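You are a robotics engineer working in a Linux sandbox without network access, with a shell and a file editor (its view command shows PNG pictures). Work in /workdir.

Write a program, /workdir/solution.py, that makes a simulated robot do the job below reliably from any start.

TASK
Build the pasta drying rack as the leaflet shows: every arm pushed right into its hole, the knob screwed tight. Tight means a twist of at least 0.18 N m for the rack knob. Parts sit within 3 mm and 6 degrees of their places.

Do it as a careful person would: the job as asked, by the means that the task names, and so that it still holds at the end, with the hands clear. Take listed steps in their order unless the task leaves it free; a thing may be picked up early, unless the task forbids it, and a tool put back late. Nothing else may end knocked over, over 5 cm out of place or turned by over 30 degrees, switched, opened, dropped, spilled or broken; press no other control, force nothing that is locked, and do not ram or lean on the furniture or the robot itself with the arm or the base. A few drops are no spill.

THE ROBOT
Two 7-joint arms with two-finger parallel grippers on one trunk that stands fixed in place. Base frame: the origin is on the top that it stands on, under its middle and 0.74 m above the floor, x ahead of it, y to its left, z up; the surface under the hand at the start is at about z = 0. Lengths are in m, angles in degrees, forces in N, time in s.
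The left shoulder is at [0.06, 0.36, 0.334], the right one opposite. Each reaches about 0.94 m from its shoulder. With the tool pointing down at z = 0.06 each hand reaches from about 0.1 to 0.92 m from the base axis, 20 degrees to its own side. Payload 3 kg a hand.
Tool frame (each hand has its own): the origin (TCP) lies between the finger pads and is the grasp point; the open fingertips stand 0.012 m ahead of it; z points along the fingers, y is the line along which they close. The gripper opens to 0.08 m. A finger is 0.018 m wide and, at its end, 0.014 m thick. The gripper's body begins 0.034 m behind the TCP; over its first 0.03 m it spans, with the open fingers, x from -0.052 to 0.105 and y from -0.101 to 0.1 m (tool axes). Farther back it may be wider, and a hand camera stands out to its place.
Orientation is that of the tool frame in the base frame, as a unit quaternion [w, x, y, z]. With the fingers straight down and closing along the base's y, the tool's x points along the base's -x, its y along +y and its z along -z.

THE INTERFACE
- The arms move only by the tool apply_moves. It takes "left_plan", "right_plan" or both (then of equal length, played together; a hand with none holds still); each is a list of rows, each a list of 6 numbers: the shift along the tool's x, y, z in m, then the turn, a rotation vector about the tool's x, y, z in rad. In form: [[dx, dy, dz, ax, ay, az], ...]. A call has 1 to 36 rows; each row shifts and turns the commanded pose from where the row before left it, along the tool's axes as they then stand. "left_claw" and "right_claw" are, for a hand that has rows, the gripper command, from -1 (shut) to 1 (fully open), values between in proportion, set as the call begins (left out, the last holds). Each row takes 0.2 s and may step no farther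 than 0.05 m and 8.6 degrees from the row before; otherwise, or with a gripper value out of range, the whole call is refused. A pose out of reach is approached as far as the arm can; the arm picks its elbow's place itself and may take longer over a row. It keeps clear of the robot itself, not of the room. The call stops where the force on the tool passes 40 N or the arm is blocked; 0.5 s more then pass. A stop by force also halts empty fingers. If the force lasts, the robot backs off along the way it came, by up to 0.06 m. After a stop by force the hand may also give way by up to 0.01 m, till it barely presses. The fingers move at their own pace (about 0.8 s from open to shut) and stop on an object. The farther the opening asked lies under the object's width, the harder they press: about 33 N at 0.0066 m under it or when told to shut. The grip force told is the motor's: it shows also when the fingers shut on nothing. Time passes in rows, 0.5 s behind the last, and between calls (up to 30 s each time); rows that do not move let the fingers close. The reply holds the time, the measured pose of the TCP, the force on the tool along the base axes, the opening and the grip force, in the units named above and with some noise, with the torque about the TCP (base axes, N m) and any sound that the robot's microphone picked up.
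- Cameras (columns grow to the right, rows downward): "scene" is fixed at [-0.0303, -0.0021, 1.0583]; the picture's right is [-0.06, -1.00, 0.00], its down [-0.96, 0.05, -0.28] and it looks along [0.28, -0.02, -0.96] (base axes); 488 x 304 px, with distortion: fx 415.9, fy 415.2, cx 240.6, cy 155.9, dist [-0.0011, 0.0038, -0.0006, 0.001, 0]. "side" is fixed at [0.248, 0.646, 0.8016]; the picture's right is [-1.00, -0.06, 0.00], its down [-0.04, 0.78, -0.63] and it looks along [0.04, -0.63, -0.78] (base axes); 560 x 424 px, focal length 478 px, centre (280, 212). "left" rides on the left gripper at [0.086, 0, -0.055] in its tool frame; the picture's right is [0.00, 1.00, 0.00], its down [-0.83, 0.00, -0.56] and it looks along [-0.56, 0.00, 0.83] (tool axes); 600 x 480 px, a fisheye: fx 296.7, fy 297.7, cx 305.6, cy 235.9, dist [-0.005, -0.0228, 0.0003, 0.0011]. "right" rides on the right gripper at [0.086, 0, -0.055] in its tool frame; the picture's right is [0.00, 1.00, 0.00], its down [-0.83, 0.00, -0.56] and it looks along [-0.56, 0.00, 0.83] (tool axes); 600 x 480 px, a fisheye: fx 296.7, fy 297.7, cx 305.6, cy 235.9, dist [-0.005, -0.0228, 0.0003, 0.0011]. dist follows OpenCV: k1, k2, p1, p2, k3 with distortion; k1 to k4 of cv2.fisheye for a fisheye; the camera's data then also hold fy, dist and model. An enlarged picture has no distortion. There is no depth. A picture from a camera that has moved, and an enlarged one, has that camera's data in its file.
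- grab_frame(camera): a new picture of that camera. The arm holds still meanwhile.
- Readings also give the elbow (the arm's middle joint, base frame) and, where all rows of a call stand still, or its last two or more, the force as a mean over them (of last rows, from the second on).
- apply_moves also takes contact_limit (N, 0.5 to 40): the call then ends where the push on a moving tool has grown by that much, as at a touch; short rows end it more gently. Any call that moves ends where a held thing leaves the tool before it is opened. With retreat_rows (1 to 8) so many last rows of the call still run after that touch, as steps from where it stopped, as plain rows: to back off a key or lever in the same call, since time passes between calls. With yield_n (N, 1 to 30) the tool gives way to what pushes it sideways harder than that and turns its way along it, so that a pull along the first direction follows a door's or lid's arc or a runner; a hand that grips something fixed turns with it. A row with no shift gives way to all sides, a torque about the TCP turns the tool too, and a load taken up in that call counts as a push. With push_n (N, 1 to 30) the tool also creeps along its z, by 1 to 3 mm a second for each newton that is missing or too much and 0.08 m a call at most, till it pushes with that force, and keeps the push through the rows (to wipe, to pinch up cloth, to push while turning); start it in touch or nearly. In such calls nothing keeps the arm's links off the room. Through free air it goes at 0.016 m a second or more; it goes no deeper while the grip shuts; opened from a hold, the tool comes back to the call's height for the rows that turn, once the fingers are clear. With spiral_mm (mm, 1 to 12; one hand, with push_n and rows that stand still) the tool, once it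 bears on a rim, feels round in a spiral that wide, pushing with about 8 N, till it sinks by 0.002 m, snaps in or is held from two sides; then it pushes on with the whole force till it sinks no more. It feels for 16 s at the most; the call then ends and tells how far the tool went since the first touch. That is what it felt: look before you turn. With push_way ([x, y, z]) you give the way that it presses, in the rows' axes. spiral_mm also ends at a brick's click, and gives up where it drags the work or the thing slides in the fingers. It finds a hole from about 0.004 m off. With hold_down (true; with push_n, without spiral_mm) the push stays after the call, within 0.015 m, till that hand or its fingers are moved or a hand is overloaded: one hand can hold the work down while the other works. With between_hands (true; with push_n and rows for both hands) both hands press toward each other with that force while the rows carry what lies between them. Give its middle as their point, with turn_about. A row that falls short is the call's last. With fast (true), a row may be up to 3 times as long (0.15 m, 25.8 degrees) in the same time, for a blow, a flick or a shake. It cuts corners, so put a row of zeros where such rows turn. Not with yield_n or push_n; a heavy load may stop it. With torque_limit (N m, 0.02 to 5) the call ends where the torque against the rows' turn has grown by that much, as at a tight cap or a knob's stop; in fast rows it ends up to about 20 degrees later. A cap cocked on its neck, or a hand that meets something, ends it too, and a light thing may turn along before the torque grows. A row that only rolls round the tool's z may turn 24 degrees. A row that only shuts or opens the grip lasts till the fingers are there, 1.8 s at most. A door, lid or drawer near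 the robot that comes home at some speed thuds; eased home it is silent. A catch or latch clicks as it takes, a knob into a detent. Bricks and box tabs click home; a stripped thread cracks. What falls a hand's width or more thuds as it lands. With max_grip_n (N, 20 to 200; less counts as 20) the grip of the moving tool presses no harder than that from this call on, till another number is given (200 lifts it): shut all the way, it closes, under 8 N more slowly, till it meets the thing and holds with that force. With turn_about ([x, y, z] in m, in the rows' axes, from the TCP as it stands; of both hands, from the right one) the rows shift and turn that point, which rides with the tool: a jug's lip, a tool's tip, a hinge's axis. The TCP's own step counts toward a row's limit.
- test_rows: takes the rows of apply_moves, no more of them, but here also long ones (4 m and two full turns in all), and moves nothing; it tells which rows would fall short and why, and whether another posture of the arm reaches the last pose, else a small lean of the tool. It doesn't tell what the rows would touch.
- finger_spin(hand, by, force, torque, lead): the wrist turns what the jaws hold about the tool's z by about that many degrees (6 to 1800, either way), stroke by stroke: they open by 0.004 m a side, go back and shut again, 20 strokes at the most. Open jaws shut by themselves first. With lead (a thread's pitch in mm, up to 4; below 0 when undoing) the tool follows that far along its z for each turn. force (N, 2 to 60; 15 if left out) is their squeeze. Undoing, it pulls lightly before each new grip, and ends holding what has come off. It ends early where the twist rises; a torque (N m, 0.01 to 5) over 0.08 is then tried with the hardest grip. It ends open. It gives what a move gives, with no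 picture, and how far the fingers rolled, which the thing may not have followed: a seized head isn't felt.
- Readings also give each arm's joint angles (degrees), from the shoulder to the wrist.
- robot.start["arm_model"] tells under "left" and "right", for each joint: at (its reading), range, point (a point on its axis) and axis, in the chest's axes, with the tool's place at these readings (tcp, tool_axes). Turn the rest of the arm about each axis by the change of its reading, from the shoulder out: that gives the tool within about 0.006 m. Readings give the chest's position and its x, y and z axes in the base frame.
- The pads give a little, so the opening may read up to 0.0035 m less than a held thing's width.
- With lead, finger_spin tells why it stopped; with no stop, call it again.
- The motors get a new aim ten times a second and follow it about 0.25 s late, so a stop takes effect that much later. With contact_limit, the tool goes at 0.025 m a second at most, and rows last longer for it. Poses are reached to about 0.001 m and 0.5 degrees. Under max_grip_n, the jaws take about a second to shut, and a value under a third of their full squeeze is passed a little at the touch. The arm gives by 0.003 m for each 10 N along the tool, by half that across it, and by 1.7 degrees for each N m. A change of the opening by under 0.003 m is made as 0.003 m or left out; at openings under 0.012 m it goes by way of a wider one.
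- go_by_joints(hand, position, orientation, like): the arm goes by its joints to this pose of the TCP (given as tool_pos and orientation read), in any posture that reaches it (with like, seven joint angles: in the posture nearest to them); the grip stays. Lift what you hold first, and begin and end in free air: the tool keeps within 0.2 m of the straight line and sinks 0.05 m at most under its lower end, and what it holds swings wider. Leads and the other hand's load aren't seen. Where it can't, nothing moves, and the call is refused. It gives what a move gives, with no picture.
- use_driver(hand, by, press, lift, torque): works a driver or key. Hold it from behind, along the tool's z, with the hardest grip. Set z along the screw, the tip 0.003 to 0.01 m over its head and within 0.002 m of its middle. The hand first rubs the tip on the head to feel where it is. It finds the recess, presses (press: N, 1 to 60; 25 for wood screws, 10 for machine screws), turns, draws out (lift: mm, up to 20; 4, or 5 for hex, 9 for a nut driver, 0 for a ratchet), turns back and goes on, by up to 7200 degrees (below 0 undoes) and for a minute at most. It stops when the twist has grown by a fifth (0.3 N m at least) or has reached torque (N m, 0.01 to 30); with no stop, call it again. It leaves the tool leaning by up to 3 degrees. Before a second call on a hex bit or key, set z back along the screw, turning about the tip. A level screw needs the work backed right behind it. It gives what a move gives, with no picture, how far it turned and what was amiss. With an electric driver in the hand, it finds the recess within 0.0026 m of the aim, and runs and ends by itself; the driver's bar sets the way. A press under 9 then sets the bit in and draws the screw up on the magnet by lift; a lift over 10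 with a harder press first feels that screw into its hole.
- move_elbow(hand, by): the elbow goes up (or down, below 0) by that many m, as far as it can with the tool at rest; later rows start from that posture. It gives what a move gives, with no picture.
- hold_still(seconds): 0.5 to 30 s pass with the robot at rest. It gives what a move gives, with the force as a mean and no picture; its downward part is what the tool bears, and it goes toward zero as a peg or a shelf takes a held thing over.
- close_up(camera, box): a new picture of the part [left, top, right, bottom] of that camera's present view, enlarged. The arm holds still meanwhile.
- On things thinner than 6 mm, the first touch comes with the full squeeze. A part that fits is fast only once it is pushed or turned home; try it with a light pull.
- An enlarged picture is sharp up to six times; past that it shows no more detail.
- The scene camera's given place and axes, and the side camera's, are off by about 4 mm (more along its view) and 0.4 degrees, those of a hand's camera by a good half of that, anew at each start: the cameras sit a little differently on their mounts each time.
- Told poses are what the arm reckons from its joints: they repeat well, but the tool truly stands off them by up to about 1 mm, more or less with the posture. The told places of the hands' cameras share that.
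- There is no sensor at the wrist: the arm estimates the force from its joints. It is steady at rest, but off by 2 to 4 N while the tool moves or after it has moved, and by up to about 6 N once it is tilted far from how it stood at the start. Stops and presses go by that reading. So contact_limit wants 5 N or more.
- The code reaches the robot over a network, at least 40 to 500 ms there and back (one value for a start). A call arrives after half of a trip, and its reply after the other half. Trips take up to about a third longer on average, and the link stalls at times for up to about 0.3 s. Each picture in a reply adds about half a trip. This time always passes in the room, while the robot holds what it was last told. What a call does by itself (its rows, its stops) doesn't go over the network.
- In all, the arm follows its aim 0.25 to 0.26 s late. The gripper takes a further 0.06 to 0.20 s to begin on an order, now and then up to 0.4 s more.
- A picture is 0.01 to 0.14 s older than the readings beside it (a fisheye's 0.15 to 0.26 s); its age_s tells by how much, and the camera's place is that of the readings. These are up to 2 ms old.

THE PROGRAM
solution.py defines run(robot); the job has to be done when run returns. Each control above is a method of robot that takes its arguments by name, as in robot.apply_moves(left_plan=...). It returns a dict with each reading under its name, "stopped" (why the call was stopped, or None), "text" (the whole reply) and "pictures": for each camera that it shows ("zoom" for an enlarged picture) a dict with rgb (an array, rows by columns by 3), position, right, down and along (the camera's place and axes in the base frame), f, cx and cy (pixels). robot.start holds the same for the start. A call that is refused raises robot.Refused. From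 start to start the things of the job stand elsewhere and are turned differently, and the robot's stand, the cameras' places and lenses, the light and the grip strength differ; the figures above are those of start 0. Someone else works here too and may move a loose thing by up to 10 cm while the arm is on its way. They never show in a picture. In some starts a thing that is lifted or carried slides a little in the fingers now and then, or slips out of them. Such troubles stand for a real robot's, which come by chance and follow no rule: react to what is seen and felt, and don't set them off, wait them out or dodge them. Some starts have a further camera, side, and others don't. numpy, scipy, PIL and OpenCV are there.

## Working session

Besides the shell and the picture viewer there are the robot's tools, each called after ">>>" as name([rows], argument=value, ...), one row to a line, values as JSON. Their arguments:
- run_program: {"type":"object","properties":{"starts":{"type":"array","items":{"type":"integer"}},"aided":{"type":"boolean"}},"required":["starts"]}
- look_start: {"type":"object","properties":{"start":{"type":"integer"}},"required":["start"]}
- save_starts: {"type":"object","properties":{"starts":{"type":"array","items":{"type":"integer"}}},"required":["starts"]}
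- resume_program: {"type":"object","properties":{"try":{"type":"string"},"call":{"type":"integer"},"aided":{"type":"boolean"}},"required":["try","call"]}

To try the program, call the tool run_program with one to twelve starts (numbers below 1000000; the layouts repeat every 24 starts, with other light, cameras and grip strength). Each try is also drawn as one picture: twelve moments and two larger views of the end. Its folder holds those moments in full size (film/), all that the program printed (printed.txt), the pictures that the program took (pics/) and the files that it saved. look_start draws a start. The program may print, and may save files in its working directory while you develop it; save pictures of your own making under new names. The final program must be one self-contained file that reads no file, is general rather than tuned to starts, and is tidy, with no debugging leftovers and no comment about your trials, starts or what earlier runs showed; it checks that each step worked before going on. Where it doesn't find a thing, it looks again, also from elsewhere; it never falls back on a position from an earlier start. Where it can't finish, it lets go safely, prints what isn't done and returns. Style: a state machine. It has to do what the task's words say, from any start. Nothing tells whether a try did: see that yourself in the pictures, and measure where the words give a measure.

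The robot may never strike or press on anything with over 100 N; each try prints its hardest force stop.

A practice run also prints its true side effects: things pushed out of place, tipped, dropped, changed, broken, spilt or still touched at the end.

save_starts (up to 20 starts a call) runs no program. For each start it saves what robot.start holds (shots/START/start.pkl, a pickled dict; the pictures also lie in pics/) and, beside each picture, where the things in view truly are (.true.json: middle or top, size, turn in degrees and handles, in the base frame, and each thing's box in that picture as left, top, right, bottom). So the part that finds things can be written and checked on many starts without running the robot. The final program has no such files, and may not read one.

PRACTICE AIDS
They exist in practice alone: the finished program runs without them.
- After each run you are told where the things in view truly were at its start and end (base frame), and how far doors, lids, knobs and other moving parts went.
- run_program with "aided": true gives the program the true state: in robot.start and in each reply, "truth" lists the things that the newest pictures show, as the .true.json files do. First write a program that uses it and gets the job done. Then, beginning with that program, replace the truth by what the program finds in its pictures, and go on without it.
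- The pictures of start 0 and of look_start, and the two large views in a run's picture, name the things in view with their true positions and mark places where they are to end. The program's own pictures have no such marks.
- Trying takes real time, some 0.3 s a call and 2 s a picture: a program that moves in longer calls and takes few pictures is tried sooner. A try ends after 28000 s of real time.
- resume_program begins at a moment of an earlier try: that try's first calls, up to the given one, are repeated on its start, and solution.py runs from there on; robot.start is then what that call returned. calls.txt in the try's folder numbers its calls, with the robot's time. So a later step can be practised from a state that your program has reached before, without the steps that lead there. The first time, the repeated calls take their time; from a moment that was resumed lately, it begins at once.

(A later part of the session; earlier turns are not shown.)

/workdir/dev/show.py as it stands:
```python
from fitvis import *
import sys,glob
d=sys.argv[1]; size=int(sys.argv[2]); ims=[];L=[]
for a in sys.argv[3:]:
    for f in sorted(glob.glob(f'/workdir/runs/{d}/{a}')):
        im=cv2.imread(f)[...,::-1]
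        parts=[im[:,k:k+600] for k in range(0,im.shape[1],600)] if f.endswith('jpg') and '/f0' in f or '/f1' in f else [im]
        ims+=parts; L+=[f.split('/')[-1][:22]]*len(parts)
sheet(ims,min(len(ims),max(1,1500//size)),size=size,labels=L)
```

>>> run_program(starts=[1,4,5,6], aided=true)

```text
start 1: the program ran to its end; ended at 1117 s after 474 calls; force stops 0; side effects: none; picture: runs/042_start1/film.png
truly, at the start (base frame, m): pasta rack stand middle [0.29, 0.015, 0.141], turned -90.0 degrees; green rack hub middle [0.162, 0.157, 0.013], turned -41.0 degrees; rack arm middle [0.39, 0.39, 0.024], turned 0.0 degrees; rack arm middle [0.39, -0.175, 0.024], turned 0.0 degrees; rack arm middle [0.39, 0.35, 0.024], turned 0.0 degrees; rack arm middle [0.39, -0.215, 0.024], turned 0.0 degrees; rack spacer middle [0.396, -0.11, 0.011], turned -122.0 degrees; white rack hub middle [0.067, 0.207, 0.013], turned -83.0 degrees; rack arm middle [0.39, 0.31, 0.024], turned 0.0 degrees; rack arm middle [0.39, -0.255, 0.024], turned 0.0 degrees; rack arm middle [0.39, 0.27, 0.024], turned 0.0 degrees; rack arm middle [0.39, -0.295, 0.024], turned 0.0 degrees; rack spacer middle [0.314, -0.129, 0.016], turned -91.0 degrees; red rack hub middle [0.213, 0.354, 0.021], turned 72.0 degrees; rack arm middle [0.39, 0.23, 0.024], turned 0.0 degrees; rack arm middle [0.39, -0.335, 0.024], turned 0.0 degrees
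truly, at the end (base frame, m): pasta rack stand middle [0.348, 0.052, 0.141], turned -87.0 degrees; green rack hub middle [0.162, 0.157, 0.013], turned -41.0 degrees; rack arm middle [0.39, 0.39, 0.024], turned 0.0 degrees; rack arm middle [0.39, -0.175, 0.024], turned 0.0 degrees; rack arm middle [0.39, 0.35, 0.024], turned 0.0 degrees; rack arm middle [0.254, -0.241, 0.014], turned 0.0 degrees; rack spacer middle [0.513, -0.352, 0.011], turned -136.0 degrees; white rack hub middle [0.594, 0.451, 0.029], turned 179.0 degrees; rack arm middle [0.39, 0.31, 0.024], turned 0.0 degrees; rack arm middle [0.39, -0.255, 0.024], turned 0.0 degrees; rack arm middle [0.39, 0.27, 0.024], turned 0.0 degrees; rack arm middle [0.39, -0.295, 0.024], turned 0.0 degrees; rack spacer middle [0.496, 0.463, 0.011], turned 89.0 degrees; red rack hub middle [0.427, -0.092, 0.013], turned -150.0 degrees; rack arm middle [0.39, 0.23, 0.024], turned 0.0 degrees; rack arm middle [0.39, -0.335, 0.024], turned 0.0 degrees
Not done: 1 x green hub not fitted; 2 x spacer not fitted; 1 x white hub not fitted; 1 x red hub not fitted; 1 x knob not fitted; 12 x arm not fitted; the knob is not tight (the arm slipped out).

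start 4: the program ran to its end; ended at 4201 s after 1697 calls; force stops 0; side effects: none; picture: runs/042_start4/film.png
truly, at the start (base frame, m): pasta rack stand middle [0.294, -0.133, 0.141], turned -167.0 degrees; green rack hub middle [0.225, 0.026, 0.021], turned 160.0 degrees; rack arm middle [0.39, 0.24, 0.024], turned 0.0 degrees; rack arm middle [0.39, -0.325, 0.024], turned 0.0 degrees; rack arm middle [0.39, 0.2, 0.024], turned 0.0 degrees; rack arm middle [0.39, -0.365, 0.024], turned 0.0 degrees; rack spacer middle [0.348, -0.283, 0.017], turned -74.0 degrees; white rack hub middle [0.084, 0.212, 0.013], turned 151.0 degrees; rack arm middle [0.39, 0.16, 0.024], turned 0.0 degrees; rack arm middle [0.39, -0.405, 0.024], turned 0.0 degrees; rack arm middle [0.39, 0.12, 0.024], turned 0.0 degrees; rack arm middle [0.39, -0.445, 0.024], turned 0.0 degrees; rack spacer middle [0.284, -0.269, 0.011], turned -2.0 degrees; red rack hub middle [0.106, 0.108, 0.013], turned -64.0 degrees; rack arm middle [0.39, 0.08, 0.024], turned 0.0 degrees; rack arm middle [0.39, -0.485, 0.024], turned 0.0 degrees
truly, at the end (base frame, m): pasta rack stand middle [0.294, -0.133, 0.141], turned -167.0 degrees; green rack hub middle [0.569, 0.324, 0.029], turned 91.0 degrees; rack arm middle [0.39, 0.24, 0.024], turned 0.0 degrees; rack arm middle [0.389, -0.327, 0.024], turned 0.0 degrees; rack arm middle [0.39, 0.2, 0.024], turned 0.0 degrees; rack arm middle [0.39, -0.367, 0.024], turned 0.0 degrees; rack spacer middle [0.348, -0.284, 0.016], turned -74.0 degrees; white rack hub middle [0.428, -0.188, 0.013], turned -109.0 degrees; rack arm middle [0.39, 0.16, 0.024], turned 0.0 degrees; rack arm middle [0.39, -0.407, 0.024], turned 0.0 degrees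; rack arm middle [0.39, 0.12, 0.024], turned 0.0 degrees; rack arm middle [0.413, -0.11, 0.006], turned -36.0 degrees; rack spacer middle [0.179, 0.113, 0.015], turned -60.0 degrees; red rack hub middle [0.555, 0.227, 0.013], turned 114.0 degrees; rack arm middle [0.39, 0.08, 0.024], turned 0.0 degrees; rack arm middle [0.391, -0.487, 0.024], turned 0.0 degrees
Not done: 1 x green hub not fitted; 2 x spacer not fitted; 1 x white hub not fitted; 1 x red hub not fitted; 1 x knob not fitted; 12 x arm not fitted; the knob is not tight (no green hub is to be found).

start 5: the program ran to its end; ended at 454 s after 251 calls; force stops 0; side effects: none; picture: runs/042_start5/film.png
truly, at the start (base frame, m): pasta rack stand middle [0.334, -0.051, 0.141], turned -120.0 degrees; green rack hub middle [0.057, 0.129, 0.013], turned -69.0 degrees; rack arm middle [0.39, 0.34, 0.024], turned 0.0 degrees; rack arm middle [0.368, -0.223, 0.024], turned 3.0 degrees; rack arm middle [0.39, 0.3, 0.024], turned 0.0 degrees; rack arm middle [0.37, -0.263, 0.024], turned 3.0 degrees; rack spacer middle [0.216, -0.231, 0.019], turned 72.0 degrees; white rack hub middle [0.248, 0.33, 0.021], turned -60.0 degrees; rack arm middle [0.39, 0.26, 0.024], turned 0.0 degrees; rack arm middle [0.373, -0.303, 0.024], turned 3.0 degrees; rack arm middle [0.39, 0.22, 0.024], turned 0.0 degrees; rack arm middle [0.375, -0.343, 0.024], turned 3.0 degrees; rack spacer middle [0.262, -0.35, 0.019], turned 154.0 degrees; red rack hub middle [0.245, 0.203, 0.021], turned 88.0 degrees; rack arm middle [0.39, 0.18, 0.024], turned 0.0 degrees; rack arm middle [0.378, -0.383, 0.024], turned 3.0 degrees
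truly, at the end (base frame, m): pasta rack stand middle [0.334, -0.051, 0.141], turned -120.0 degrees; green rack hub middle [0.057, 0.129, 0.013], turned -69.0 degrees; rack arm middle [0.39, 0.34, 0.024], turned 0.0 degrees; rack arm middle [0.368, -0.223, 0.024], turned 3.0 degrees; rack arm middle [0.39, 0.3, 0.024], turned 0.0 degrees; rack arm middle [0.37, -0.263, 0.024], turned 3.0 degrees; rack spacer middle [0.496, 0.477, 0.011], turned 72.0 degrees; white rack hub middle [0.512, 0.415, 0.029], turned 149.0 degrees; rack arm middle [0.39, 0.26, 0.024], turned 0.0 degrees; rack arm middle [0.441, 0.073, 0.006], turned 33.0 degrees; rack arm middle [0.39, 0.22, 0.024], turned 0.0 degrees; rack arm middle [0.375, -0.343, 0.024], turned 3.0 degrees; rack spacer middle [0.262, -0.35, 0.019], turned 154.0 degrees; red rack hub middle [0.136, 0.129, 0.029], turned -124.0 degrees; rack arm middle [0.39, 0.18, 0.024], turned 0.0 degrees; rack arm middle [0.378, -0.383, 0.024], turned 3.0 degrees
Not done: 1 x green hub not fitted; 2 x spacer not fitted; 1 x white hub not fitted; 1 x red hub not fitted; 1 x knob not fitted; 12 x arm not fitted; the knob is not tight (the white hub is not where it was).

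start 6: the program ran to its end; ended at 2253 s after 1158 calls; force stops 1, the hardest at 40 N; side effects: none; picture: runs/042_start6/film.png
truly, at the start (base frame, m): pasta rack stand middle [0.348, -0.131, 0.141], turned -156.0 degrees; green rack hub middle [0.197, 0.039, 0.02], turned -170.0 degrees; rack arm middle [0.391, 0.238, 0.024], turned -1.0 degrees; rack arm middle [0.381, -0.34, 0.024], turned 5.0 degrees; rack arm middle [0.39, 0.198, 0.024], turned -1.0 degrees; rack arm middle [0.384, -0.38, 0.024], turned 5.0 degrees; rack spacer middle [0.317, -0.302, 0.017], turned -162.0 degrees; white rack hub middle [0.151, 0.221, 0.013], turned -77.0 degrees; rack arm middle [0.39, 0.158, 0.024], turned -1.0 degrees; rack arm middle [0.387, -0.419, 0.024], turned 5.0 degrees; rack arm middle [0.389, 0.118, 0.024], turned -1.0 degrees; rack arm middle [0.391, -0.459, 0.024], turned 5.0 degrees; rack spacer middle [0.215, -0.308, 0.016], turned -174.0 degrees; red rack hub middle [0.252, 0.246, 0.021], turned -18.0 degrees; rack arm middle [0.389, 0.078, 0.024], turned -1.0 degrees; rack arm middle [0.394, -0.499, 0.024], turned 5.0 degrees
truly, at the end (base frame, m): pasta rack stand middle [0.348, -0.131, 0.141], turned -156.0 degrees; green rack hub middle [0.155, 0.19, 0.013], turned 113.0 degrees; rack arm middle [0.391, 0.24, 0.024], turned -1.0 degrees; rack arm middle [0.381, -0.34, 0.024], turned 5.0 degrees; rack arm middle [0.391, 0.2, 0.024], turned -1.0 degrees; rack arm middle [0.384, -0.38, 0.024], turned 5.0 degrees; rack spacer middle [0.513, 0.287, 0.011], turned -68.0 degrees; white rack hub middle [0.429, -0.633, 0.029], turned -86.0 degrees; rack arm middle [0.39, 0.16, 0.024], turned -1.0 degrees; rack arm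 middle [0.387, -0.42, 0.024], turned 5.0 degrees; rack arm middle [0.39, 0.12, 0.024], turned -1.0 degrees; rack arm middle [0.39, -0.46, 0.024], turned 5.0 degrees; rack spacer middle [0.513, 0.48, 0.011], turned -21.0 degrees; red rack hub middle [0.12, -0.166, 0.029], turned -60.0 degrees; rack arm middle [0.389, 0.08, 0.024], turned -1.0 degrees; rack arm middle [0.448, -0.241, 0.006], turned -1.0 degrees
Not done: 1 x green hub not fitted; 2 x spacer not fitted; 1 x white hub not fitted; 1 x red hub not fitted; 1 x knob not fitted; 12 x arm not fitted; the knob is not tight (the hand met something at the green hub).
```

```bash
cd /workdir; for s in 1 5; do echo "=== $s"; grep -E 'DROP|SETBACK|round|CHOOSE -> PICK|SET_DOWN|STOP|SOUND' runs/042_start$s/log.txt | cut -c7-330 | sed "s/'kind.*'centre'/c/" | head -70; done
```

```text
=== 1
 127.0 c65 CHOOSE -> PICK spacer [315.3, -126.5, 13.8] right SET_DOWN None score 0.61 q[0.0, -2.0, 44.0, 165.0, -4.0, 17.0, -12.0]
 157.9 c77 PICK -> SET_DOWN 
 169.5 c81 DROP white hub 90 [128.4, -144.3, 125.2]
 169.5 c82 SOUND heard: thud
 189.0 c94   fit right_way_round q1.00 s1.00 p[141.7, -158.8, 13.0] d[0.1, 0.1, 0.7] [0.6, 0.7, 0.0] yaw-0.0 true  rack hub [19.7, -17.8, -118.0] yaw -2.0 tilt 139
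 189.0 c94   fit right_way_round q0.55 s1.00 p[141.6, -159.1, 14.9] d[-0.0, -0.3, 1.2] [-0.7, -0.5, -0.0] yaw-0.0 true  rack hub [19.6, -18.1, -116.1] yaw -2.0 tilt 139
 189.0 c94   round white hub [141.7, -158.8, 13.0] tilt 177 [0.02, 0.05, -1.0] []
 189.0 c94 CHOOSE -> PICK spacer [315.3, -126.5, 13.8] left SET_DOWN None score 0.87 q[112.0, 32.0, -47.0, 128.0, 42.0, 34.0, 79.0]
 212.3 c103 PICK -> SET_DOWN 
 226.2 c108 DROP red hub 40 [431.3, -47.2, 74.6]
 497.3 c201 SETBACK search no red hub is to be found
 522.5 c211   fit right_way_round q0.83 s1.00 p[425.6, -92.3, 14.4] d[0.2, -0.1, 0.9] [-0.6, -0.8, 0.0] yaw-0.0 true ck spacer [29.6, 17.7, 3.4] yaw -122.0 tilt 0
 522.5 c211   fit right_way_round q0.61 s1.00 p[426.8, -92.0, 12.7] d[1.3, 0.4, -2.6] [-1.0, 5.4, 0.0] yaw-0.0 true ck spacer [30.8, 18.0, 1.7] yaw -122.0 tilt 0
 522.5 c211   round red hub [425.6, -92.3, 14.4] tilt 177 [0.05, 0.01, -1.0] []
 522.5 c211 CHOOSE -> PICK spacer [314.1, -128.0, 19.2] left SET_DOWN None score 0.59 q[118.0, 31.0, -49.0, 133.0, 39.0, 25.0, -80.0]
 556.0 c223 SETBACK pick the arm fell short
 556.0 c223 CHOOSE -> PICK spacer [314.1, -128.0, 19.2] left SET_DOWN None score 0.46 q[94.0, 26.0, -26.0, 125.0, -13.0, 36.0, -36.0]
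 592.1 c239 PICK -> SET_DOWN 
 608.8 c245 DROP knob 90 [143.4, -15.5, 125.3]
 629.8 c258   fit right_way_round q0.82 s1.00 p[158.1, -51.3, 14.4] d[0.5, 0.4, 0.4] [2.6, -1.2, 0.0] yaw23.8 true  rack hub [36.1, 89.7, -116.6] yaw -2.0 tilt 139
 629.8 c258   fit right_way_round q0.33 s1.00 p[159.2, -52.3, 16.2] d[1.9, 1.2, 0.5] [-3.6, -6.7, 0.0] yaw15.1 true  rack hub [37.2, 88.7, -114.8] yaw -2.0 tilt 139
 629.8 c258   round knob [158.1, -51.3, 14.4] tilt 76 [-0.51, 0.82, 0.24] []
 629.8 c258 CHOOSE -> PICK spacer [314.1, -128.0, 19.2] left SET_DOWN None score 0.59 q[118.0, 31.0, -49.0, 133.0, 39.0, 25.0, 100.0]
 629.8 c258 DROP no take spacer
 629.8 c258 CHOOSE -> PICK spacer [314.1, -128.0, 19.2] left SET_DOWN None score 0.59 q[117.0, 30.0, -49.0, 133.0, 38.0, 24.0, -79.0]
 652.2 c267 PICK -> SET_DOWN 
 658.2 c270 DROP arm 0 [256.4, -239.8, 75.9]
 675.0 c282 CHOOSE -> PICK spacer [314.1, -128.0, 19.2] left SET_DOWN None score 0.58 q[116.0, 30.0, -48.0, 133.0, 37.0, 24.0, 102.0]
 695.0 c291 PICK -> SET_DOWN 
 715.6 c301 STOP apply_moves stopped in row 10 (left hand): the force on the tool changed by as much as was asked
 721.9 c303 SET_DOWN -> CHOOSE 
 721.9 c303 CHOOSE -> PICK spacer [385.2, -113.4, 18.4] right SET_DOWN None score 0.84 q[-30.0, 12.0, 62.0, 153.0, -30.0, 24.0, 45.0]
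 744.3 c314 PICK -> SET_DOWN 
 750.5 c318 STOP apply_moves stopped in row 10 (right hand): the force on the tool changed by as much as was asked
 756.9 c320 SET_DOWN -> CHOOSE 
 756.9 c320 CHOOSE -> PICK white hub [141.7, -158.8, 13.0] left SET_DOWN None score 0.27 q[54.0, 22.0, 19.0, 133.0, 46.0, 29.0, -118.0]
 783.8 c332 PICK -> SET_DOWN 
 799.2 c339 STOP apply_moves stopped in row 10 (left hand): the force on the tool changed by as much as was asked
 805.6 c341 SET_DOWN -> CHOOSE 
 813.2 c346   fit right_way_round q0.96 s1.00 p[570.8, 433.7, 30.1] d[-0.1, -1.6, -0.1] [-0.1, 0.0, 0.0] yaw0.2 true  rack hub [-0.2, -0.3, 1.1] yaw 180.0 tilt 90
 813.2 c346   fit right_way_round q0.71 s1.00 p[570.8, 436.6, 29.9] d[-0.1, 1.8, 3.0] [-0.3, -0.1, -0.0] yaw0.2 true  rack hub [-0.2, 2.6, 0.9] yaw 180.0 tilt 90
 813.2 c346   round white hub [570.8, 433.7, 30.1] tilt 90 [0.0, -1.0, 0.0] [{'name': 'white rack hub', 'centre': [0.571, 0.434, 0.029], 'size': [0.058, 0.058, 0.026], 'yaw': 180.0, 'tilt': 90, 'foot_top_z': [-0.011, 0.069]}]
 813.2 c346 CHOOSE -> PICK white hub [570.8, 433.7, 30.1] left SET_DOWN None score 0.26 q[40.0, 24.0, -39.0, 134.0, -10.0, 29.0, 102.0]
 840.6 c355 PICK -> SET_DOWN 
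 855.9 c362 STOP apply_moves stopped in row 9 (left hand): the force on the tool changed by as much as was asked
 862.0 c364 SET_DOWN -> CHOOSE 
 867.7 c369   fit right_way_round q0.93 s1.00 p[510.7, 522.9, 14.7] d[0.3, -0.1, -2.4] [-0.2, -1.3, -0.0] yaw0.0 true  rack hub [0.7, -2.1, 1.7] yaw 91.0 tilt 0
 867.7 c369   fit right_way_round q1.00 s1.00 p[510.5, 523.4, 13.2] d[0.1, -0.3, 3.8] [2.1, -0.0, -0.0] yaw0.0 true  rack hub [0.5, -1.6, 0.2] yaw 91.0 tilt 0
 867.7 c369   round white hub [510.5, 523.4, 13.2] tilt 178 [-0.02, 0.04, -1.0] [{'name': 'white rack hub', 'centre': [0.51, 0.525, 0.013], 'size': [0.058, 0.058, 0.026], 'yaw': 91.0, 'tilt': 0, 'foot_top_z': [0.0, 0.026]}]
 867.7 c369 CHOOSE -> PICK white hub [510.5, 523.4, 13.2] left SET_DOWN None score 0.25 q[-56.0, 24.0, 26.0, 131.0, 23.0, 42.0, -132.0]
 892.6 c378 PICK -> SET_DOWN 
 906.1 c384 STOP apply_moves stopped in row 8 (left hand): the force on the tool changed by as much as was asked
 912.3 c386 SET_DOWN -> CHOOSE 
 916.8 c390   fit right_way_round q0.91 s1.00 p[579.1, 590.9, 31.0] d[0.1, 0.5, 0.0] [0.2, -0.1, -0.0] yaw-1.1 true  rack hub [1.1, -2.1, 2.0] yaw 177.0 tilt 90
 916.8 c390   fit right_way_round q0.68 s1.00 p[579.0, 588.0, 30.5] d[0.1, -1.1, 2.9] [0.4, 0.1, -0.0] yaw-1.1 true  rack hub [1.0, -5.0, 1.5] yaw 177.0 tilt 90
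 916.8 c390   round white hub [579.1, 590.9, 31.0] tilt 91 [0.02, 1.0, -0.01] [{'name': 'white rack hub', 'centre': [0.578, 0.593, 0.029], 'size': [0.058, 0.058, 0.026], 'yaw': 177.0, 'tilt': 90, 'foot_top_z': [-0.001, 0.059]}]
 916.8 c390 CHOOSE -> PICK white hub [579.1, 590.9, 31.0] left SET_DOWN None score 0.48 q[-50.0, 51.0, 12.0, 84.0, 27.0, 83.0, 37.0]
 941.3 c398 PICK -> SET_DOWN 
 955.0 c404 STOP apply_moves stopped in row 8 (left hand): the force on the tool changed by as much as was asked
 960.9 c406 SET_DOWN -> CHOOSE 
 965.2 c410   fit right_way_round q0.85 s1.00 p[558.4, 490.6, 14.1] d[0.0, -0.3, -1.7] [-2.0, -0.5, -0.0] yaw-0.0 true  rack hub [-0.6, -0.4, 1.1] yaw 57.0 tilt 0
 965.2 c410   fit right_way_round q1.00 s1.00 p[558.6, 491.0, 12.5] d[0.2, -0.1, 3.3] [0.7, 1.2, 0.0] yaw-0.0 true  rack hub [-0.4, 0.0, -0.5] yaw 57.0 tilt 0
 965.2 c410   round white hub [558.6, 491.0, 12.5] tilt 178 [0.02, 0.04, -1.0] [{'name': 'white rack hub', 'centre': [0.559, 0.491, 0.013], 'size': [0.058, 0.058, 0.026], 'yaw': 57.0, 'tilt': 0, 'foot_top_z': [0.0, 0.026]}]
 965.2 c410 CHOOSE -> PICK white hub [558.6, 491.0, 12.5] left SET_DOWN None score 0.34 q[-33.0, 31.0, 10.0, 113.0, 15.0, 58.0, -148.0]
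 986.5 c418 PICK -> SET_DOWN 
1000.2 c424 STOP apply_moves stopped in row 11 (left hand): the force on the tool changed by as much as was asked
1006.9 c426 SET_DOWN -> CHOOSE 
1011.2 c430   fit right_way_round q0.84 s1.00 p[179.1, 607.6, 30.3] d[0.1, 0.1, 0.1] [0.2, -0.2, -0.0] yaw-30.9 true  rack hub [1.1, -2.4, 1.3] yaw 149.0 tilt 90
1011.2 c430   fit right_way_round q0.58 s1.00 p[179.0, 607.4, 30.2] d[0.1, -0.2, 0.2] [-0.1, 0.0, -0.0] yaw-31.1 true  rack hub [1.0, -2.6, 1.2] yaw 149.0 tilt 90
1011.2 c430   round white hub [179.1, 607.6, 30.3] tilt 90 [0.51, 0.86, -0.0] [{'name': 'white rack hub', 'centre': [0.178, 0.61, 0.029], 'size': [0.058, 0.058, 0.026], 'yaw': 149.0, 'tilt': 90, 'foot_top_z': [-0.003, 0.061]}]
=== 5
  99.9 c67 CHOOSE -> PICK spacer [215.8, -231.4, 18.2] left SET_DOWN None score 0.65 q[54.0, 30.0, 16.0, 117.0, 22.0, 33.0, 80.0]
 128.4 c80 PICK -> SET_DOWN 
 142.5 c87 DROP white hub 90 [191.8, -114.3, 125.9]
 157.4 c100   fit right_way_round q1.00 s1.00 p[206.7, -98.6, 13.1] d[-0.1, -0.1, 1.1] [-0.3, 0.0, -0.0] yaw-0.0 true  rack hub [-0.3, 0.4, 0.1] yaw 25.0 tilt 180
 157.4 c100   fit right_way_round q0.54 s1.00 p[206.9, -98.3, 14.5] d[0.1, 0.3, 0.3] [1.1, -1.2, 0.0] yaw0.0 true  rack hub [-0.1, 0.7, 1.5] yaw 25.0 tilt 180
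 157.4 c100   round white hub [206.7, -98.6, 13.1] tilt 177 [-0.02, -0.05, -1.0] [{'name': 'white rack hub', 'centre': [0.207, -0.099, 0.013], 'size': [0.058, 0.058, 0.026], 'yaw': 25.0, 'tilt': 180, 'foot_top_z': [0.0, 0.026]}]
 157.4 c100 CHOOSE -> PICK spacer [216.5, -229.8, 18.6] left SET_DOWN None score 0.70 q[55.0, 30.0, 15.0, 116.0, 23.0, 35.0, 79.0]
 177.1 c110 PICK -> SET_DOWN 
 186.8 c115 DROP red hub 40 [144.2, 124.9, 75.6]
 201.3 c128   fit right_way_round q0.86 s1.00 p[135.8, 130.8, 28.3] d[-1.3, 0.4, -0.1] [-0.1, -0.0, 0.0] yaw58.4 true  rack hub [-0.2, 1.8, -0.7] yaw -124.0 tilt 90
 201.3 c128   fit right_way_round q0.65 s1.00 p[133.2, 132.3, 26.5] d[0.2, 0.6, 3.2] [-0.1, 0.0, 0.0] yaw58.4 true  rack hub [-2.8, 3.3, -2.5] yaw -124.0 tilt 90
 201.3 c128   round red hub [135.8, 130.8, 28.3] tilt 90 [0.85, -0.52, 0.0] [{'name': 'red rack hub', 'centre': [0.136, 0.129, 0.029], 'size': [0.058, 0.058, 0.026], 'yaw': -124.0, 'tilt': 90, 'foot_top_z': [-0.001, 0.059]}]
 201.3 c128 CHOOSE -> PICK spacer [216.5, -229.8, 18.6] left SET_DOWN None score 0.69 q[55.0, 30.0, 15.0, 116.0, 24.0, 35.0, 79.0]
 201.3 c128 DROP no take green hub
 201.3 c128 CHOOSE -> PICK spacer [216.5, -229.8, 18.6] left SET_DOWN None score 0.69 q[55.0, 30.0, 15.0, 116.0, 24.0, 35.0, 78.0]
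 223.0 c139 PICK -> SET_DOWN 
 233.7 c144 DROP knob 90 [208.2, 44.7, 125.3]
 233.7 c145 SOUND heard: thud
 247.9 c157   fit right_way_round q0.95 s1.00 p[164.3, 18.4, 18.4] d[-0.0, -0.1, -2.9] [0.3, -0.9, -0.0] yaw-0.0 true  rack hub [28.3, -110.6, -10.6] yaw -124.0 tilt 90
 247.9 c157   fit right_way_round q0.62 s1.00 p[163.6, 18.1, 24.4] d[-0.8, 0.5, -3.1] [0.3, 3.3, 0.0] yaw-0.0 true  rack hub [27.6, -110.9, -4.6] yaw -124.0 tilt 90
 247.9 c157   round knob [164.3, 18.4, 18.4] tilt 0 [-0.0, -0.0, 1.0] []
 247.9 c157 CHOOSE -> PICK spacer [216.5, -229.8, 18.6] left SET_DOWN None score 0.65 q[51.0, 31.0, 19.0, 116.0, 20.0, 34.0, -99.0]
 247.9 c157 DROP no take spacer
 247.9 c157 CHOOSE -> PICK spacer [216.5, -229.8, 18.6] left SET_DOWN None score 0.65 q[51.0, 31.0, 19.0, 117.0, 20.0, 34.0, -99.0]
 275.0 c170 PICK -> SET_DOWN 
 280.5 c173 DROP arm 0 [464.0, 44.7, 75.0]
 292.6 c184 CHOOSE -> PICK spacer [216.5, -229.8, 18.6] left SET_DOWN None score 0.70 q[51.0, 31.0, 19.0, 116.0, 20.0, 34.0, -99.0]
 308.0 c193 PICK -> SET_DOWN 
 328.3 c202 STOP apply_moves stopped in row 10 (left hand): the force on the tool changed by as much as was asked
 333.5 c204 SET_DOWN -> CHOOSE 
 333.5 c204 CHOOSE -> PICK white hub [206.7, -98.6, 13.1] left SET_DOWN None score -0.22 q[28.0, 34.0, 55.0, 131.0, -70.0, 61.0, -204.0]
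 365.5 c218 PICK -> SET_DOWN 
 395.5 c228 STOP apply_moves stopped in row 10 (left hand): the force on the tool changed by as much as was asked
 400.8 c230 SET_DOWN -> CHOOSE 
 412.6 c237   fit right_way_round q0.36 s1.00 p[446.7, 365.3, 29.2] d[0.8, -0.9, -0.7] [0.3, -0.1, -0.0] yaw0.1 true rack arm [56.7, 25.3, 5.2] yaw 0.0 tilt 0
 412.6 c237   fit right_way_round q0.50 s1.00 p[446.6, 362.6, 29.0] d[0.7, 0.4, 3.4] [-3.0, 0.2, -0.0] yaw0.2 true rack arm [56.6, 22.6, 5.0] yaw 0.0 tilt 0
 412.6 c237   round white hub [446.6, 362.6, 29.0] tilt 82 [0.0, -0.99, 0.13] []
 412.6 c237 CHOOSE -> PICK white hub [446.6, 362.6, 29.0] right SET_DOWN None score -0.11 q[50.0, 52.0, 12.0, 81.0, 7.0, 29.0, -39.0]
 434.5 c244 SETBACK pick the white hub is not where it was
 439.5 c248   fit right_way_round q0.46 s1.00 p[461.2, 184.0, 33.9] d[-1.6, -2.1, -0.3] [0.1, 1.9, -0.0] yaw178.9 true rack arm [71.2, 4.0, 9.9] yaw 0.0 tilt 0
 439.5 c248   fit right_way_round q0.48 s1.00 p[461.3, 183.7, 33.3] d[-1.0, 2.4, 0.3] [-0.2, -0.9, -0.0] yaw-0.1 true rack arm [71.3, 3.7, 9.3] yaw 0.0 tilt 0
 439.5 c248   round white hub [461.3, 183.7, 33.3] tilt 91 [-1.0, -0.0, -0.02] []
 439.5 c248 CHOOSE -> PICK green hub [57.1, 129.0, 12.8] right THREAD None score 0.40 q[15.0, 49.0, 71.0, 135.0, -68.0, 50.0, -90.0]
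```

```bash
cd /workdir && for s in 4 6; do echo "=== $s"; grep -E 'DROP|SETBACK|  round|CHOOSE -> PICK.*hub|CHOOSE -> PICK.*knob|STOP.*40|SOUND' runs/042_start$s/log.txt | cut -c1-250 | sed "s/'name.*'centre'/c/; s/'size.*'yaw'/y/; s/'foot_top.*//; s/ q\[.*//" | uniq -f3 | head -64; done; grep -c 'to be found' runs/042_start4/log.txt; grep 'to be found' runs/042_start4/log.txt | head -5
```

```text
=== 4
  300  172.4 c93 DROP white hub 90 [431.4, -203.6, 125.1]
  301  172.4 c94 SOUND heard: thud
  328  189.2 c106   round white hub [428.7, -188.6, 12.6] tilt 179 [-0.01, 0.01, -1.0] [{c: [0.428, -0.188, 0.013], y: -109.0, 'tilt': 180, 
  385  227.5 c122 DROP red hub 90 [543.6, 211.2, 125.6]
  387  227.5 c123 SOUND heard: thud
  404  235.8 c129   round red hub [555.1, 227.0, 13.3] tilt 178 [-0.04, 0.0, -1.0] [{c: [0.555, 0.227, 0.013], y: 114.0, 'tilt': 180, 
  451  270.3 c144 DROP green hub 40 [560.6, 323.7, 74.2]
  803  502.0 c232 SETBACK search no green hub is to be found
 1233  753.0 c324   round green hub [361.8, 101.4, 31.5] tilt 87 [0.0, -1.0, 0.05] []
 1234  753.0 c324 SETBACK choose the next green hub can't be reached
 1319  804.5 c343   round green hub [406.5, 58.0, 30.6] tilt 76 [-0.0, 0.97, 0.23] []
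 1324  804.5 c343 CHOOSE -> PICK green hub [406.5, 58.0, 30.6] right SET_DOWN None score -0.56
 1380  842.6 c358 DROP knob 40 [143.8, 35.8, 75.1]
 1423  857.0 c370   round knob [151.2, 15.7, 13.5] tilt 76 [0.63, 0.73, 0.24] []
 1425  857.0 c370 CHOOSE -> PICK green hub [406.5, 58.0, 30.6] right SET_DOWN None score -0.57
 1476  890.8 c386 DROP spacer 90 [143.5, 99.8, 124.9]
 1478  890.8 c387 SOUND heard: thud
 1512  908.5 c398 CHOOSE -> PICK green hub [406.5, 58.0, 30.6] right SET_DOWN None score -0.58
 1559  939.1 c413 DROP arm 0 [448.1, -59.4, 74.3]
 1601  959.1 c427 CHOOSE -> PICK green hub [406.5, 58.0, 30.6] right SET_DOWN None score -0.54
 1613  967.6 c430 SETBACK pick the green hub is not where it was
 1980 1177.5 c510 SETBACK search no green hub is to be found
 2370 1390.5 c587   round green hub [406.4, 58.0, 30.6] tilt 76 [-0.0, 0.97, 0.23] []
 2377 1390.5 c587 CHOOSE -> PICK green hub [406.4, 58.0, 30.6] right SET_DOWN None score 0.05
 2391 1407.2 c591 SETBACK pick the green hub is not where it was
 2443 1433.4 c603   round green hub [405.6, 62.5, 30.7] tilt 83 [-0.0, -0.99, 0.13] []
 2446 1433.4 c603 CHOOSE -> PICK green hub [405.6, 62.5, 30.7] left SET_DOWN None score 0.39
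 2479 1463.2 c612 SETBACK pick the green hub is not where it was
 2532 1489.5 c623   round green hub [408.1, 61.3, 32.0] tilt 97 [0.0, 0.99, -0.13] []
 2534 1489.5 c624   round green hub [360.3, 100.5, 30.4] tilt 93 [-0.0, 1.0, -0.05] []
 2535 1489.5 c624 SETBACK choose the next green hub can't be reached
 2873 1705.5 c704 SETBACK search no green hub is to be found
 3466 2010.0 c823   round green hub [422.9, 100.2, 32.4] tilt 86 [-0.0, -1.0, 0.07] []
 3472 2010.0 c823 CHOOSE -> PICK green hub [422.9, 100.2, 32.4] left SET_DOWN None score 0.20
 3505 2030.8 c829 SETBACK pick the green hub is not where it was
 3569 2054.4 c841   round green hub [392.8, 61.3, 31.2] tilt 83 [0.0, -0.99, 0.12] []
 3571 2054.4 c841 CHOOSE -> PICK green hub [392.8, 61.3, 31.2] right SET_DOWN None score -0.69
 3602 2074.2 c848 SETBACK pick the green hub is not where it was
 4173 2292.0 c933 SETBACK search no green hub is to be found
 6013 2964.7 c1201   round green hub [404.6, 101.1, 33.0] tilt 85 [0.0, -1.0, 0.08] []
 6014 2964.7 c1201 CHOOSE -> PICK green hub [404.6, 101.1, 33.0] left SET_DOWN None score 0.06
 6058 2987.3 c1209 SETBACK pick the green hub is not where it was
 6621 3190.6 c1289 SETBACK search no green hub is to be found
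=== 6
  263  148.2 c84 DROP white hub 90 [159.8, -64.3, 125.7]
  264  148.2 c85 SOUND heard: thud
  295  164.7 c98   round white hub [169.6, -81.5, 12.9] tilt 177 [-0.01, 0.05, -1.0] [{c: [0.171, -0.082, 0.013], y: -63.0, 'tilt': 180, 
  299  164.7 c98 CHOOSE -> PICK white hub [169.6, -81.5, 12.9] right SET_DOWN None score 0.25
  337  195.9 c111 DROP red hub 40 [128.1, -161.1, 75.1]
  377  211.9 c125   round red hub [119.7, -166.1, 29.0] tilt 90 [0.87, 0.5, 0.0] [{c: [0.12, -0.166, 0.029], y: -60.0, 'tilt': 90, 
  380  211.9 c125 CHOOSE -> PICK white hub [169.6, -81.5, 12.9] right SET_DOWN None score 0.24
  420  243.1 c138 DROP green hub 40 [559.7, 270.3, 74.6]
  434  247.9 c143   round green hub [576.8, 319.0, 11.4] tilt 179 [0.01, -0.01, -1.0] [{c: [0.577, 0.319, 0.013], y: -125.0, 'tilt': 180, 
  438  247.9 c143 CHOOSE -> PICK green hub [576.8, 319.0, 11.4] left SET_DOWN None score -0.10
  490  286.6 c160 DROP knob 90 [143.7, 142.2, 125.4]
  491  286.6 c161 SOUND heard: thud
  515  296.9 c167   round knob [112.6, 136.6, 17.0] tilt 80 [0.83, 0.53, 0.18] []
  518  296.9 c167 CHOOSE -> PICK green hub [576.8, 319.0, 11.4] left SET_DOWN None score -0.12
  519  296.9 c167 DROP no take spacer
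  522  296.9 c167 CHOOSE -> PICK green hub [576.8, 319.0, 11.4] left SET_DOWN None score -0.12
  564  333.6 c182 DROP arm 0 [448.3, -241.2, 75.5]
  591  346.8 c194 CHOOSE -> PICK green hub [576.8, 319.0, 11.4] left SET_DOWN None score -0.12
  658  394.9 c219   round green hub [565.6, 404.8, 26.4] tilt 90 [-0.51, -0.86, -0.0] [{c: [0.566, 0.404, 0.029], y: 150.0, 'tilt': 90, 
  664  394.9 c219 CHOOSE -> PICK green hub [565.6, 404.8, 26.4] left SET_DOWN None score 0.25
  728  438.9 c239   round green hub [527.3, 286.3, 10.7] tilt 177 [0.03, 0.04, -1.0] [{c: [0.528, 0.286, 0.013], y: 75.0, 'tilt': 0, 
  733  438.9 c239 CHOOSE -> PICK green hub [527.3, 286.3, 10.7] left SET_DOWN None score 0.24
  814  487.9 c265   round green hub [515.1, 366.2, 25.4] tilt 90 [0.5, -0.87, -0.0] [{c: [0.516, 0.367, 0.029], y: -150.0, 'tilt': 90, 
  820  487.9 c265 CHOOSE -> PICK green hub [515.1, 366.2, 25.4] left SET_DOWN None score 0.28
  901  540.3 c290   round green hub [525.5, 283.3, 10.0] tilt 179 [-0.01, 0.02, -1.0] [{c: [0.526, 0.283, 0.013], y: 92.0, 'tilt': 0, 
  904  540.3 c290 CHOOSE -> PICK green hub [525.5, 283.3, 10.0] left SET_DOWN None score -0.12
  975  579.4 c311   round green hub [558.1, 382.4, 27.0] tilt 90 [0.49, 0.87, -0.01] [{c: [0.558, 0.382, 0.029], y: -29.0, 'tilt': 90, 
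  979  579.4 c311 CHOOSE -> PICK green hub [558.1, 382.4, 27.0] left SET_DOWN None score 0.37
 1062  627.0 c334   round green hub [508.5, 315.6, 10.1] tilt 178 [-0.01, 0.04, -1.0] [{c: [0.509, 0.315, 0.013], y: 63.0, 'tilt': 0, 
 1065  627.0 c334 CHOOSE -> PICK green hub [508.5, 315.6, 10.1] left SET_DOWN None score -0.10
 1141  669.6 c356   round green hub [557.7, 478.3, 26.6] tilt 90 [0.5, 0.86, 0.0] [{c: [0.558, 0.478, 0.029], y: 150.0, 'tilt': 90, 
 1146  669.6 c356 CHOOSE -> PICK green hub [557.7, 478.3, 26.6] left SET_DOWN None score 0.34
 1229  713.8 c379   round green hub [512.6, 372.6, 10.8] tilt 177 [-0.02, -0.04, -1.0] [{c: [0.514, 0.373, 0.013], y: -88.0, 'tilt': 0, 
 1233  713.8 c379 CHOOSE -> PICK green hub [512.6, 372.6, 10.8] right SET_DOWN None score 0.25
 1277  743.0 c391 SETBACK pick the hand met something at the green hub
 1298  750.0 c396   round green hub [513.7, 372.7, 10.6] tilt 178 [-0.04, -0.01, -1.0] [{c: [0.514, 0.373, 0.013], y: -88.0, 'tilt': 0, 
 1302  750.0 c396 CHOOSE -> PICK green hub [513.7, 372.7, 10.6] right SET_DOWN None score -0.01
 1390  801.8 c421   round green hub [356.7, -644.4, 28.8] tilt 90 [1.0, -0.01, 0.0] [{c: [0.356, -0.644, 0.029], y: -90.0, 'tilt': 90, 
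 1396  801.8 c421 CHOOSE -> PICK green hub [356.7, -644.4, 28.8] right SET_DOWN None score 0.49
 1497  842.9 c440   round green hub [543.5, -491.2, 13.6] tilt 0 [-0.0, 0.0, 1.0] [{c: [0.543, -0.491, 0.013], y: 2.0, 'tilt': 0, 
 1642  931.5 c485 CHOOSE -> PICK white hub [169.6, -81.5, 12.9] right SET_DOWN None score 0.24
 1731  979.1 c511   round white hub [195.7, -637.0, 29.6] tilt 90 [-1.0, 0.0, -0.0] [{c: [0.195, -0.637, 0.029], y: 90.0, 'tilt': 90, 
 1737  979.1 c511 CHOOSE -> PICK white hub [195.7, -637.0, 29.6] right SET_DOWN None score 0.17
 1844 1046.5 c543   round green hub [543.9, -490.6, 10.6] tilt 179 [-0.0, 0.01, -1.0] [{c: [0.543, -0.491, 0.013], y: 2.0, 'tilt': 0, 
 1845 1046.5 c544   round white hub [507.9, -626.5, 12.1] tilt 178 [-0.01, 0.04, -1.0] [{c: [0.507, -0.627, 0.013], y: 119.0, 'tilt': 0, 
 1847 1046.5 c544 CHOOSE -> PICK green hub [543.9, -490.6, 10.6] right SET_DOWN None score -0.32
 1932 1092.5 c567   round white hub [508.1, -627.4, 12.0] tilt 179 [0.01, 0.0, -1.0] [{c: [0.507, -0.627, 0.013], y: 119.0, 'tilt': 0, 
 1934 1092.5 c568   round green hub [333.4, -652.4, 28.8] tilt 90 [0.99, -0.13, 0.0] [{c: [0.333, -0.652, 0.029], y: -97.0, 'tilt': 90, 
 1940 1092.5 c568 CHOOSE -> PICK green hub [333.4, -652.4, 28.8] right SET_DOWN None score 0.23
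 2011 1142.0 c591   round green hub [271.0, -657.1, 10.6] tilt 178 [0.02, 0.03, -1.0] [{c: [0.27, -0.657, 0.013], y: 59.0, 'tilt': 0, 
 2015 1142.0 c591 CHOOSE -> PICK green hub [271.0, -657.1, 10.6] right SET_DOWN None score -0.07
 2034 1163.3 c599 SETBACK pick the hand met something at the green hub
 2056 1174.5 c607   round green hub [270.9, -657.1, 10.4] tilt 177 [0.03, 0.04, -1.0] [{c: [0.27, -0.657, 0.013], y: 59.0, 'tilt': 0, 
 2059 1174.5 c607 CHOOSE -> PICK green hub [270.9, -657.1, 10.4] right SET_DOWN None score -0.08
 2133 1211.8 c626   round green hub [279.6, -539.7, 35.9] tilt 90 [0.51, -0.86, 0.0] [{c: [0.279, -0.54, 0.037], y: -149.0, 'tilt': 90, 
 2137 1211.8 c626 CHOOSE -> PICK green hub [279.6, -539.7, 35.9] right SET_DOWN None score 0.62
 2209 1252.5 c646   round white hub [507.8, -627.4, 11.7] tilt 180 [0.01, -0.0, -1.0] [{c: [0.507, -0.627, 0.013], y: 119.0, 'tilt': 0, 
 2211 1252.5 c647   round green hub [352.2, -641.1, 10.9] tilt 177 [0.03, 0.03, -1.0] [{c: [0.351, -0.642, 0.013], y: 31.0, 'tilt': 0, 
 2215 1252.5 c647 CHOOSE -> PICK green hub [352.2, -641.1, 10.9] right SET_DOWN None score 0.15
 2289 1296.4 c670   round green hub [276.0, -637.9, 27.8] tilt 90 [1.0, 0.0, 0.0] [{c: [0.275, -0.638, 0.029], y: 89.0, 'tilt': 90, 
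 2295 1296.4 c670 CHOOSE -> PICK green hub [276.0, -637.9, 27.8] right SET_DOWN None score 0.35
 2386 1348.5 c695   round green hub [256.4, 208.0, 18.0] tilt 180 [-0.0, -0.0, -1.0] [{c: [0.256, 0.208, 0.021], y: 58.0, 'tilt': 0, 
 2392 1348.5 c695 CHOOSE -> PICK green hub [256.4, 208.0, 18.0] right SET_DOWN None score 0.27
 2486 1399.5 c721   round green hub [162.4, -564.4, 27.9] tilt 90 [0.87, -0.49, 0.0] [{c: [0.162, -0.564, 0.029], y: -119.0, 'tilt': 90, 
16
  803  502.0 c232 SETBACK search no green hub is to be found
 1154  712.9 c307 SETBACK search no green hub is to be found
 1980 1177.5 c510 SETBACK search no green hub is to be found
 2348 1382.6 c583 SETBACK search no green hub is to be found
 2873 1705.5 c704 SETBACK search no green hub is to be found
```

```bash
cd /workdir && ls runs/042_start*/f*right_way* | wc -l; ./py dev/show.py 042_start1 240 'f*right_way*' 
```

```text
76
```

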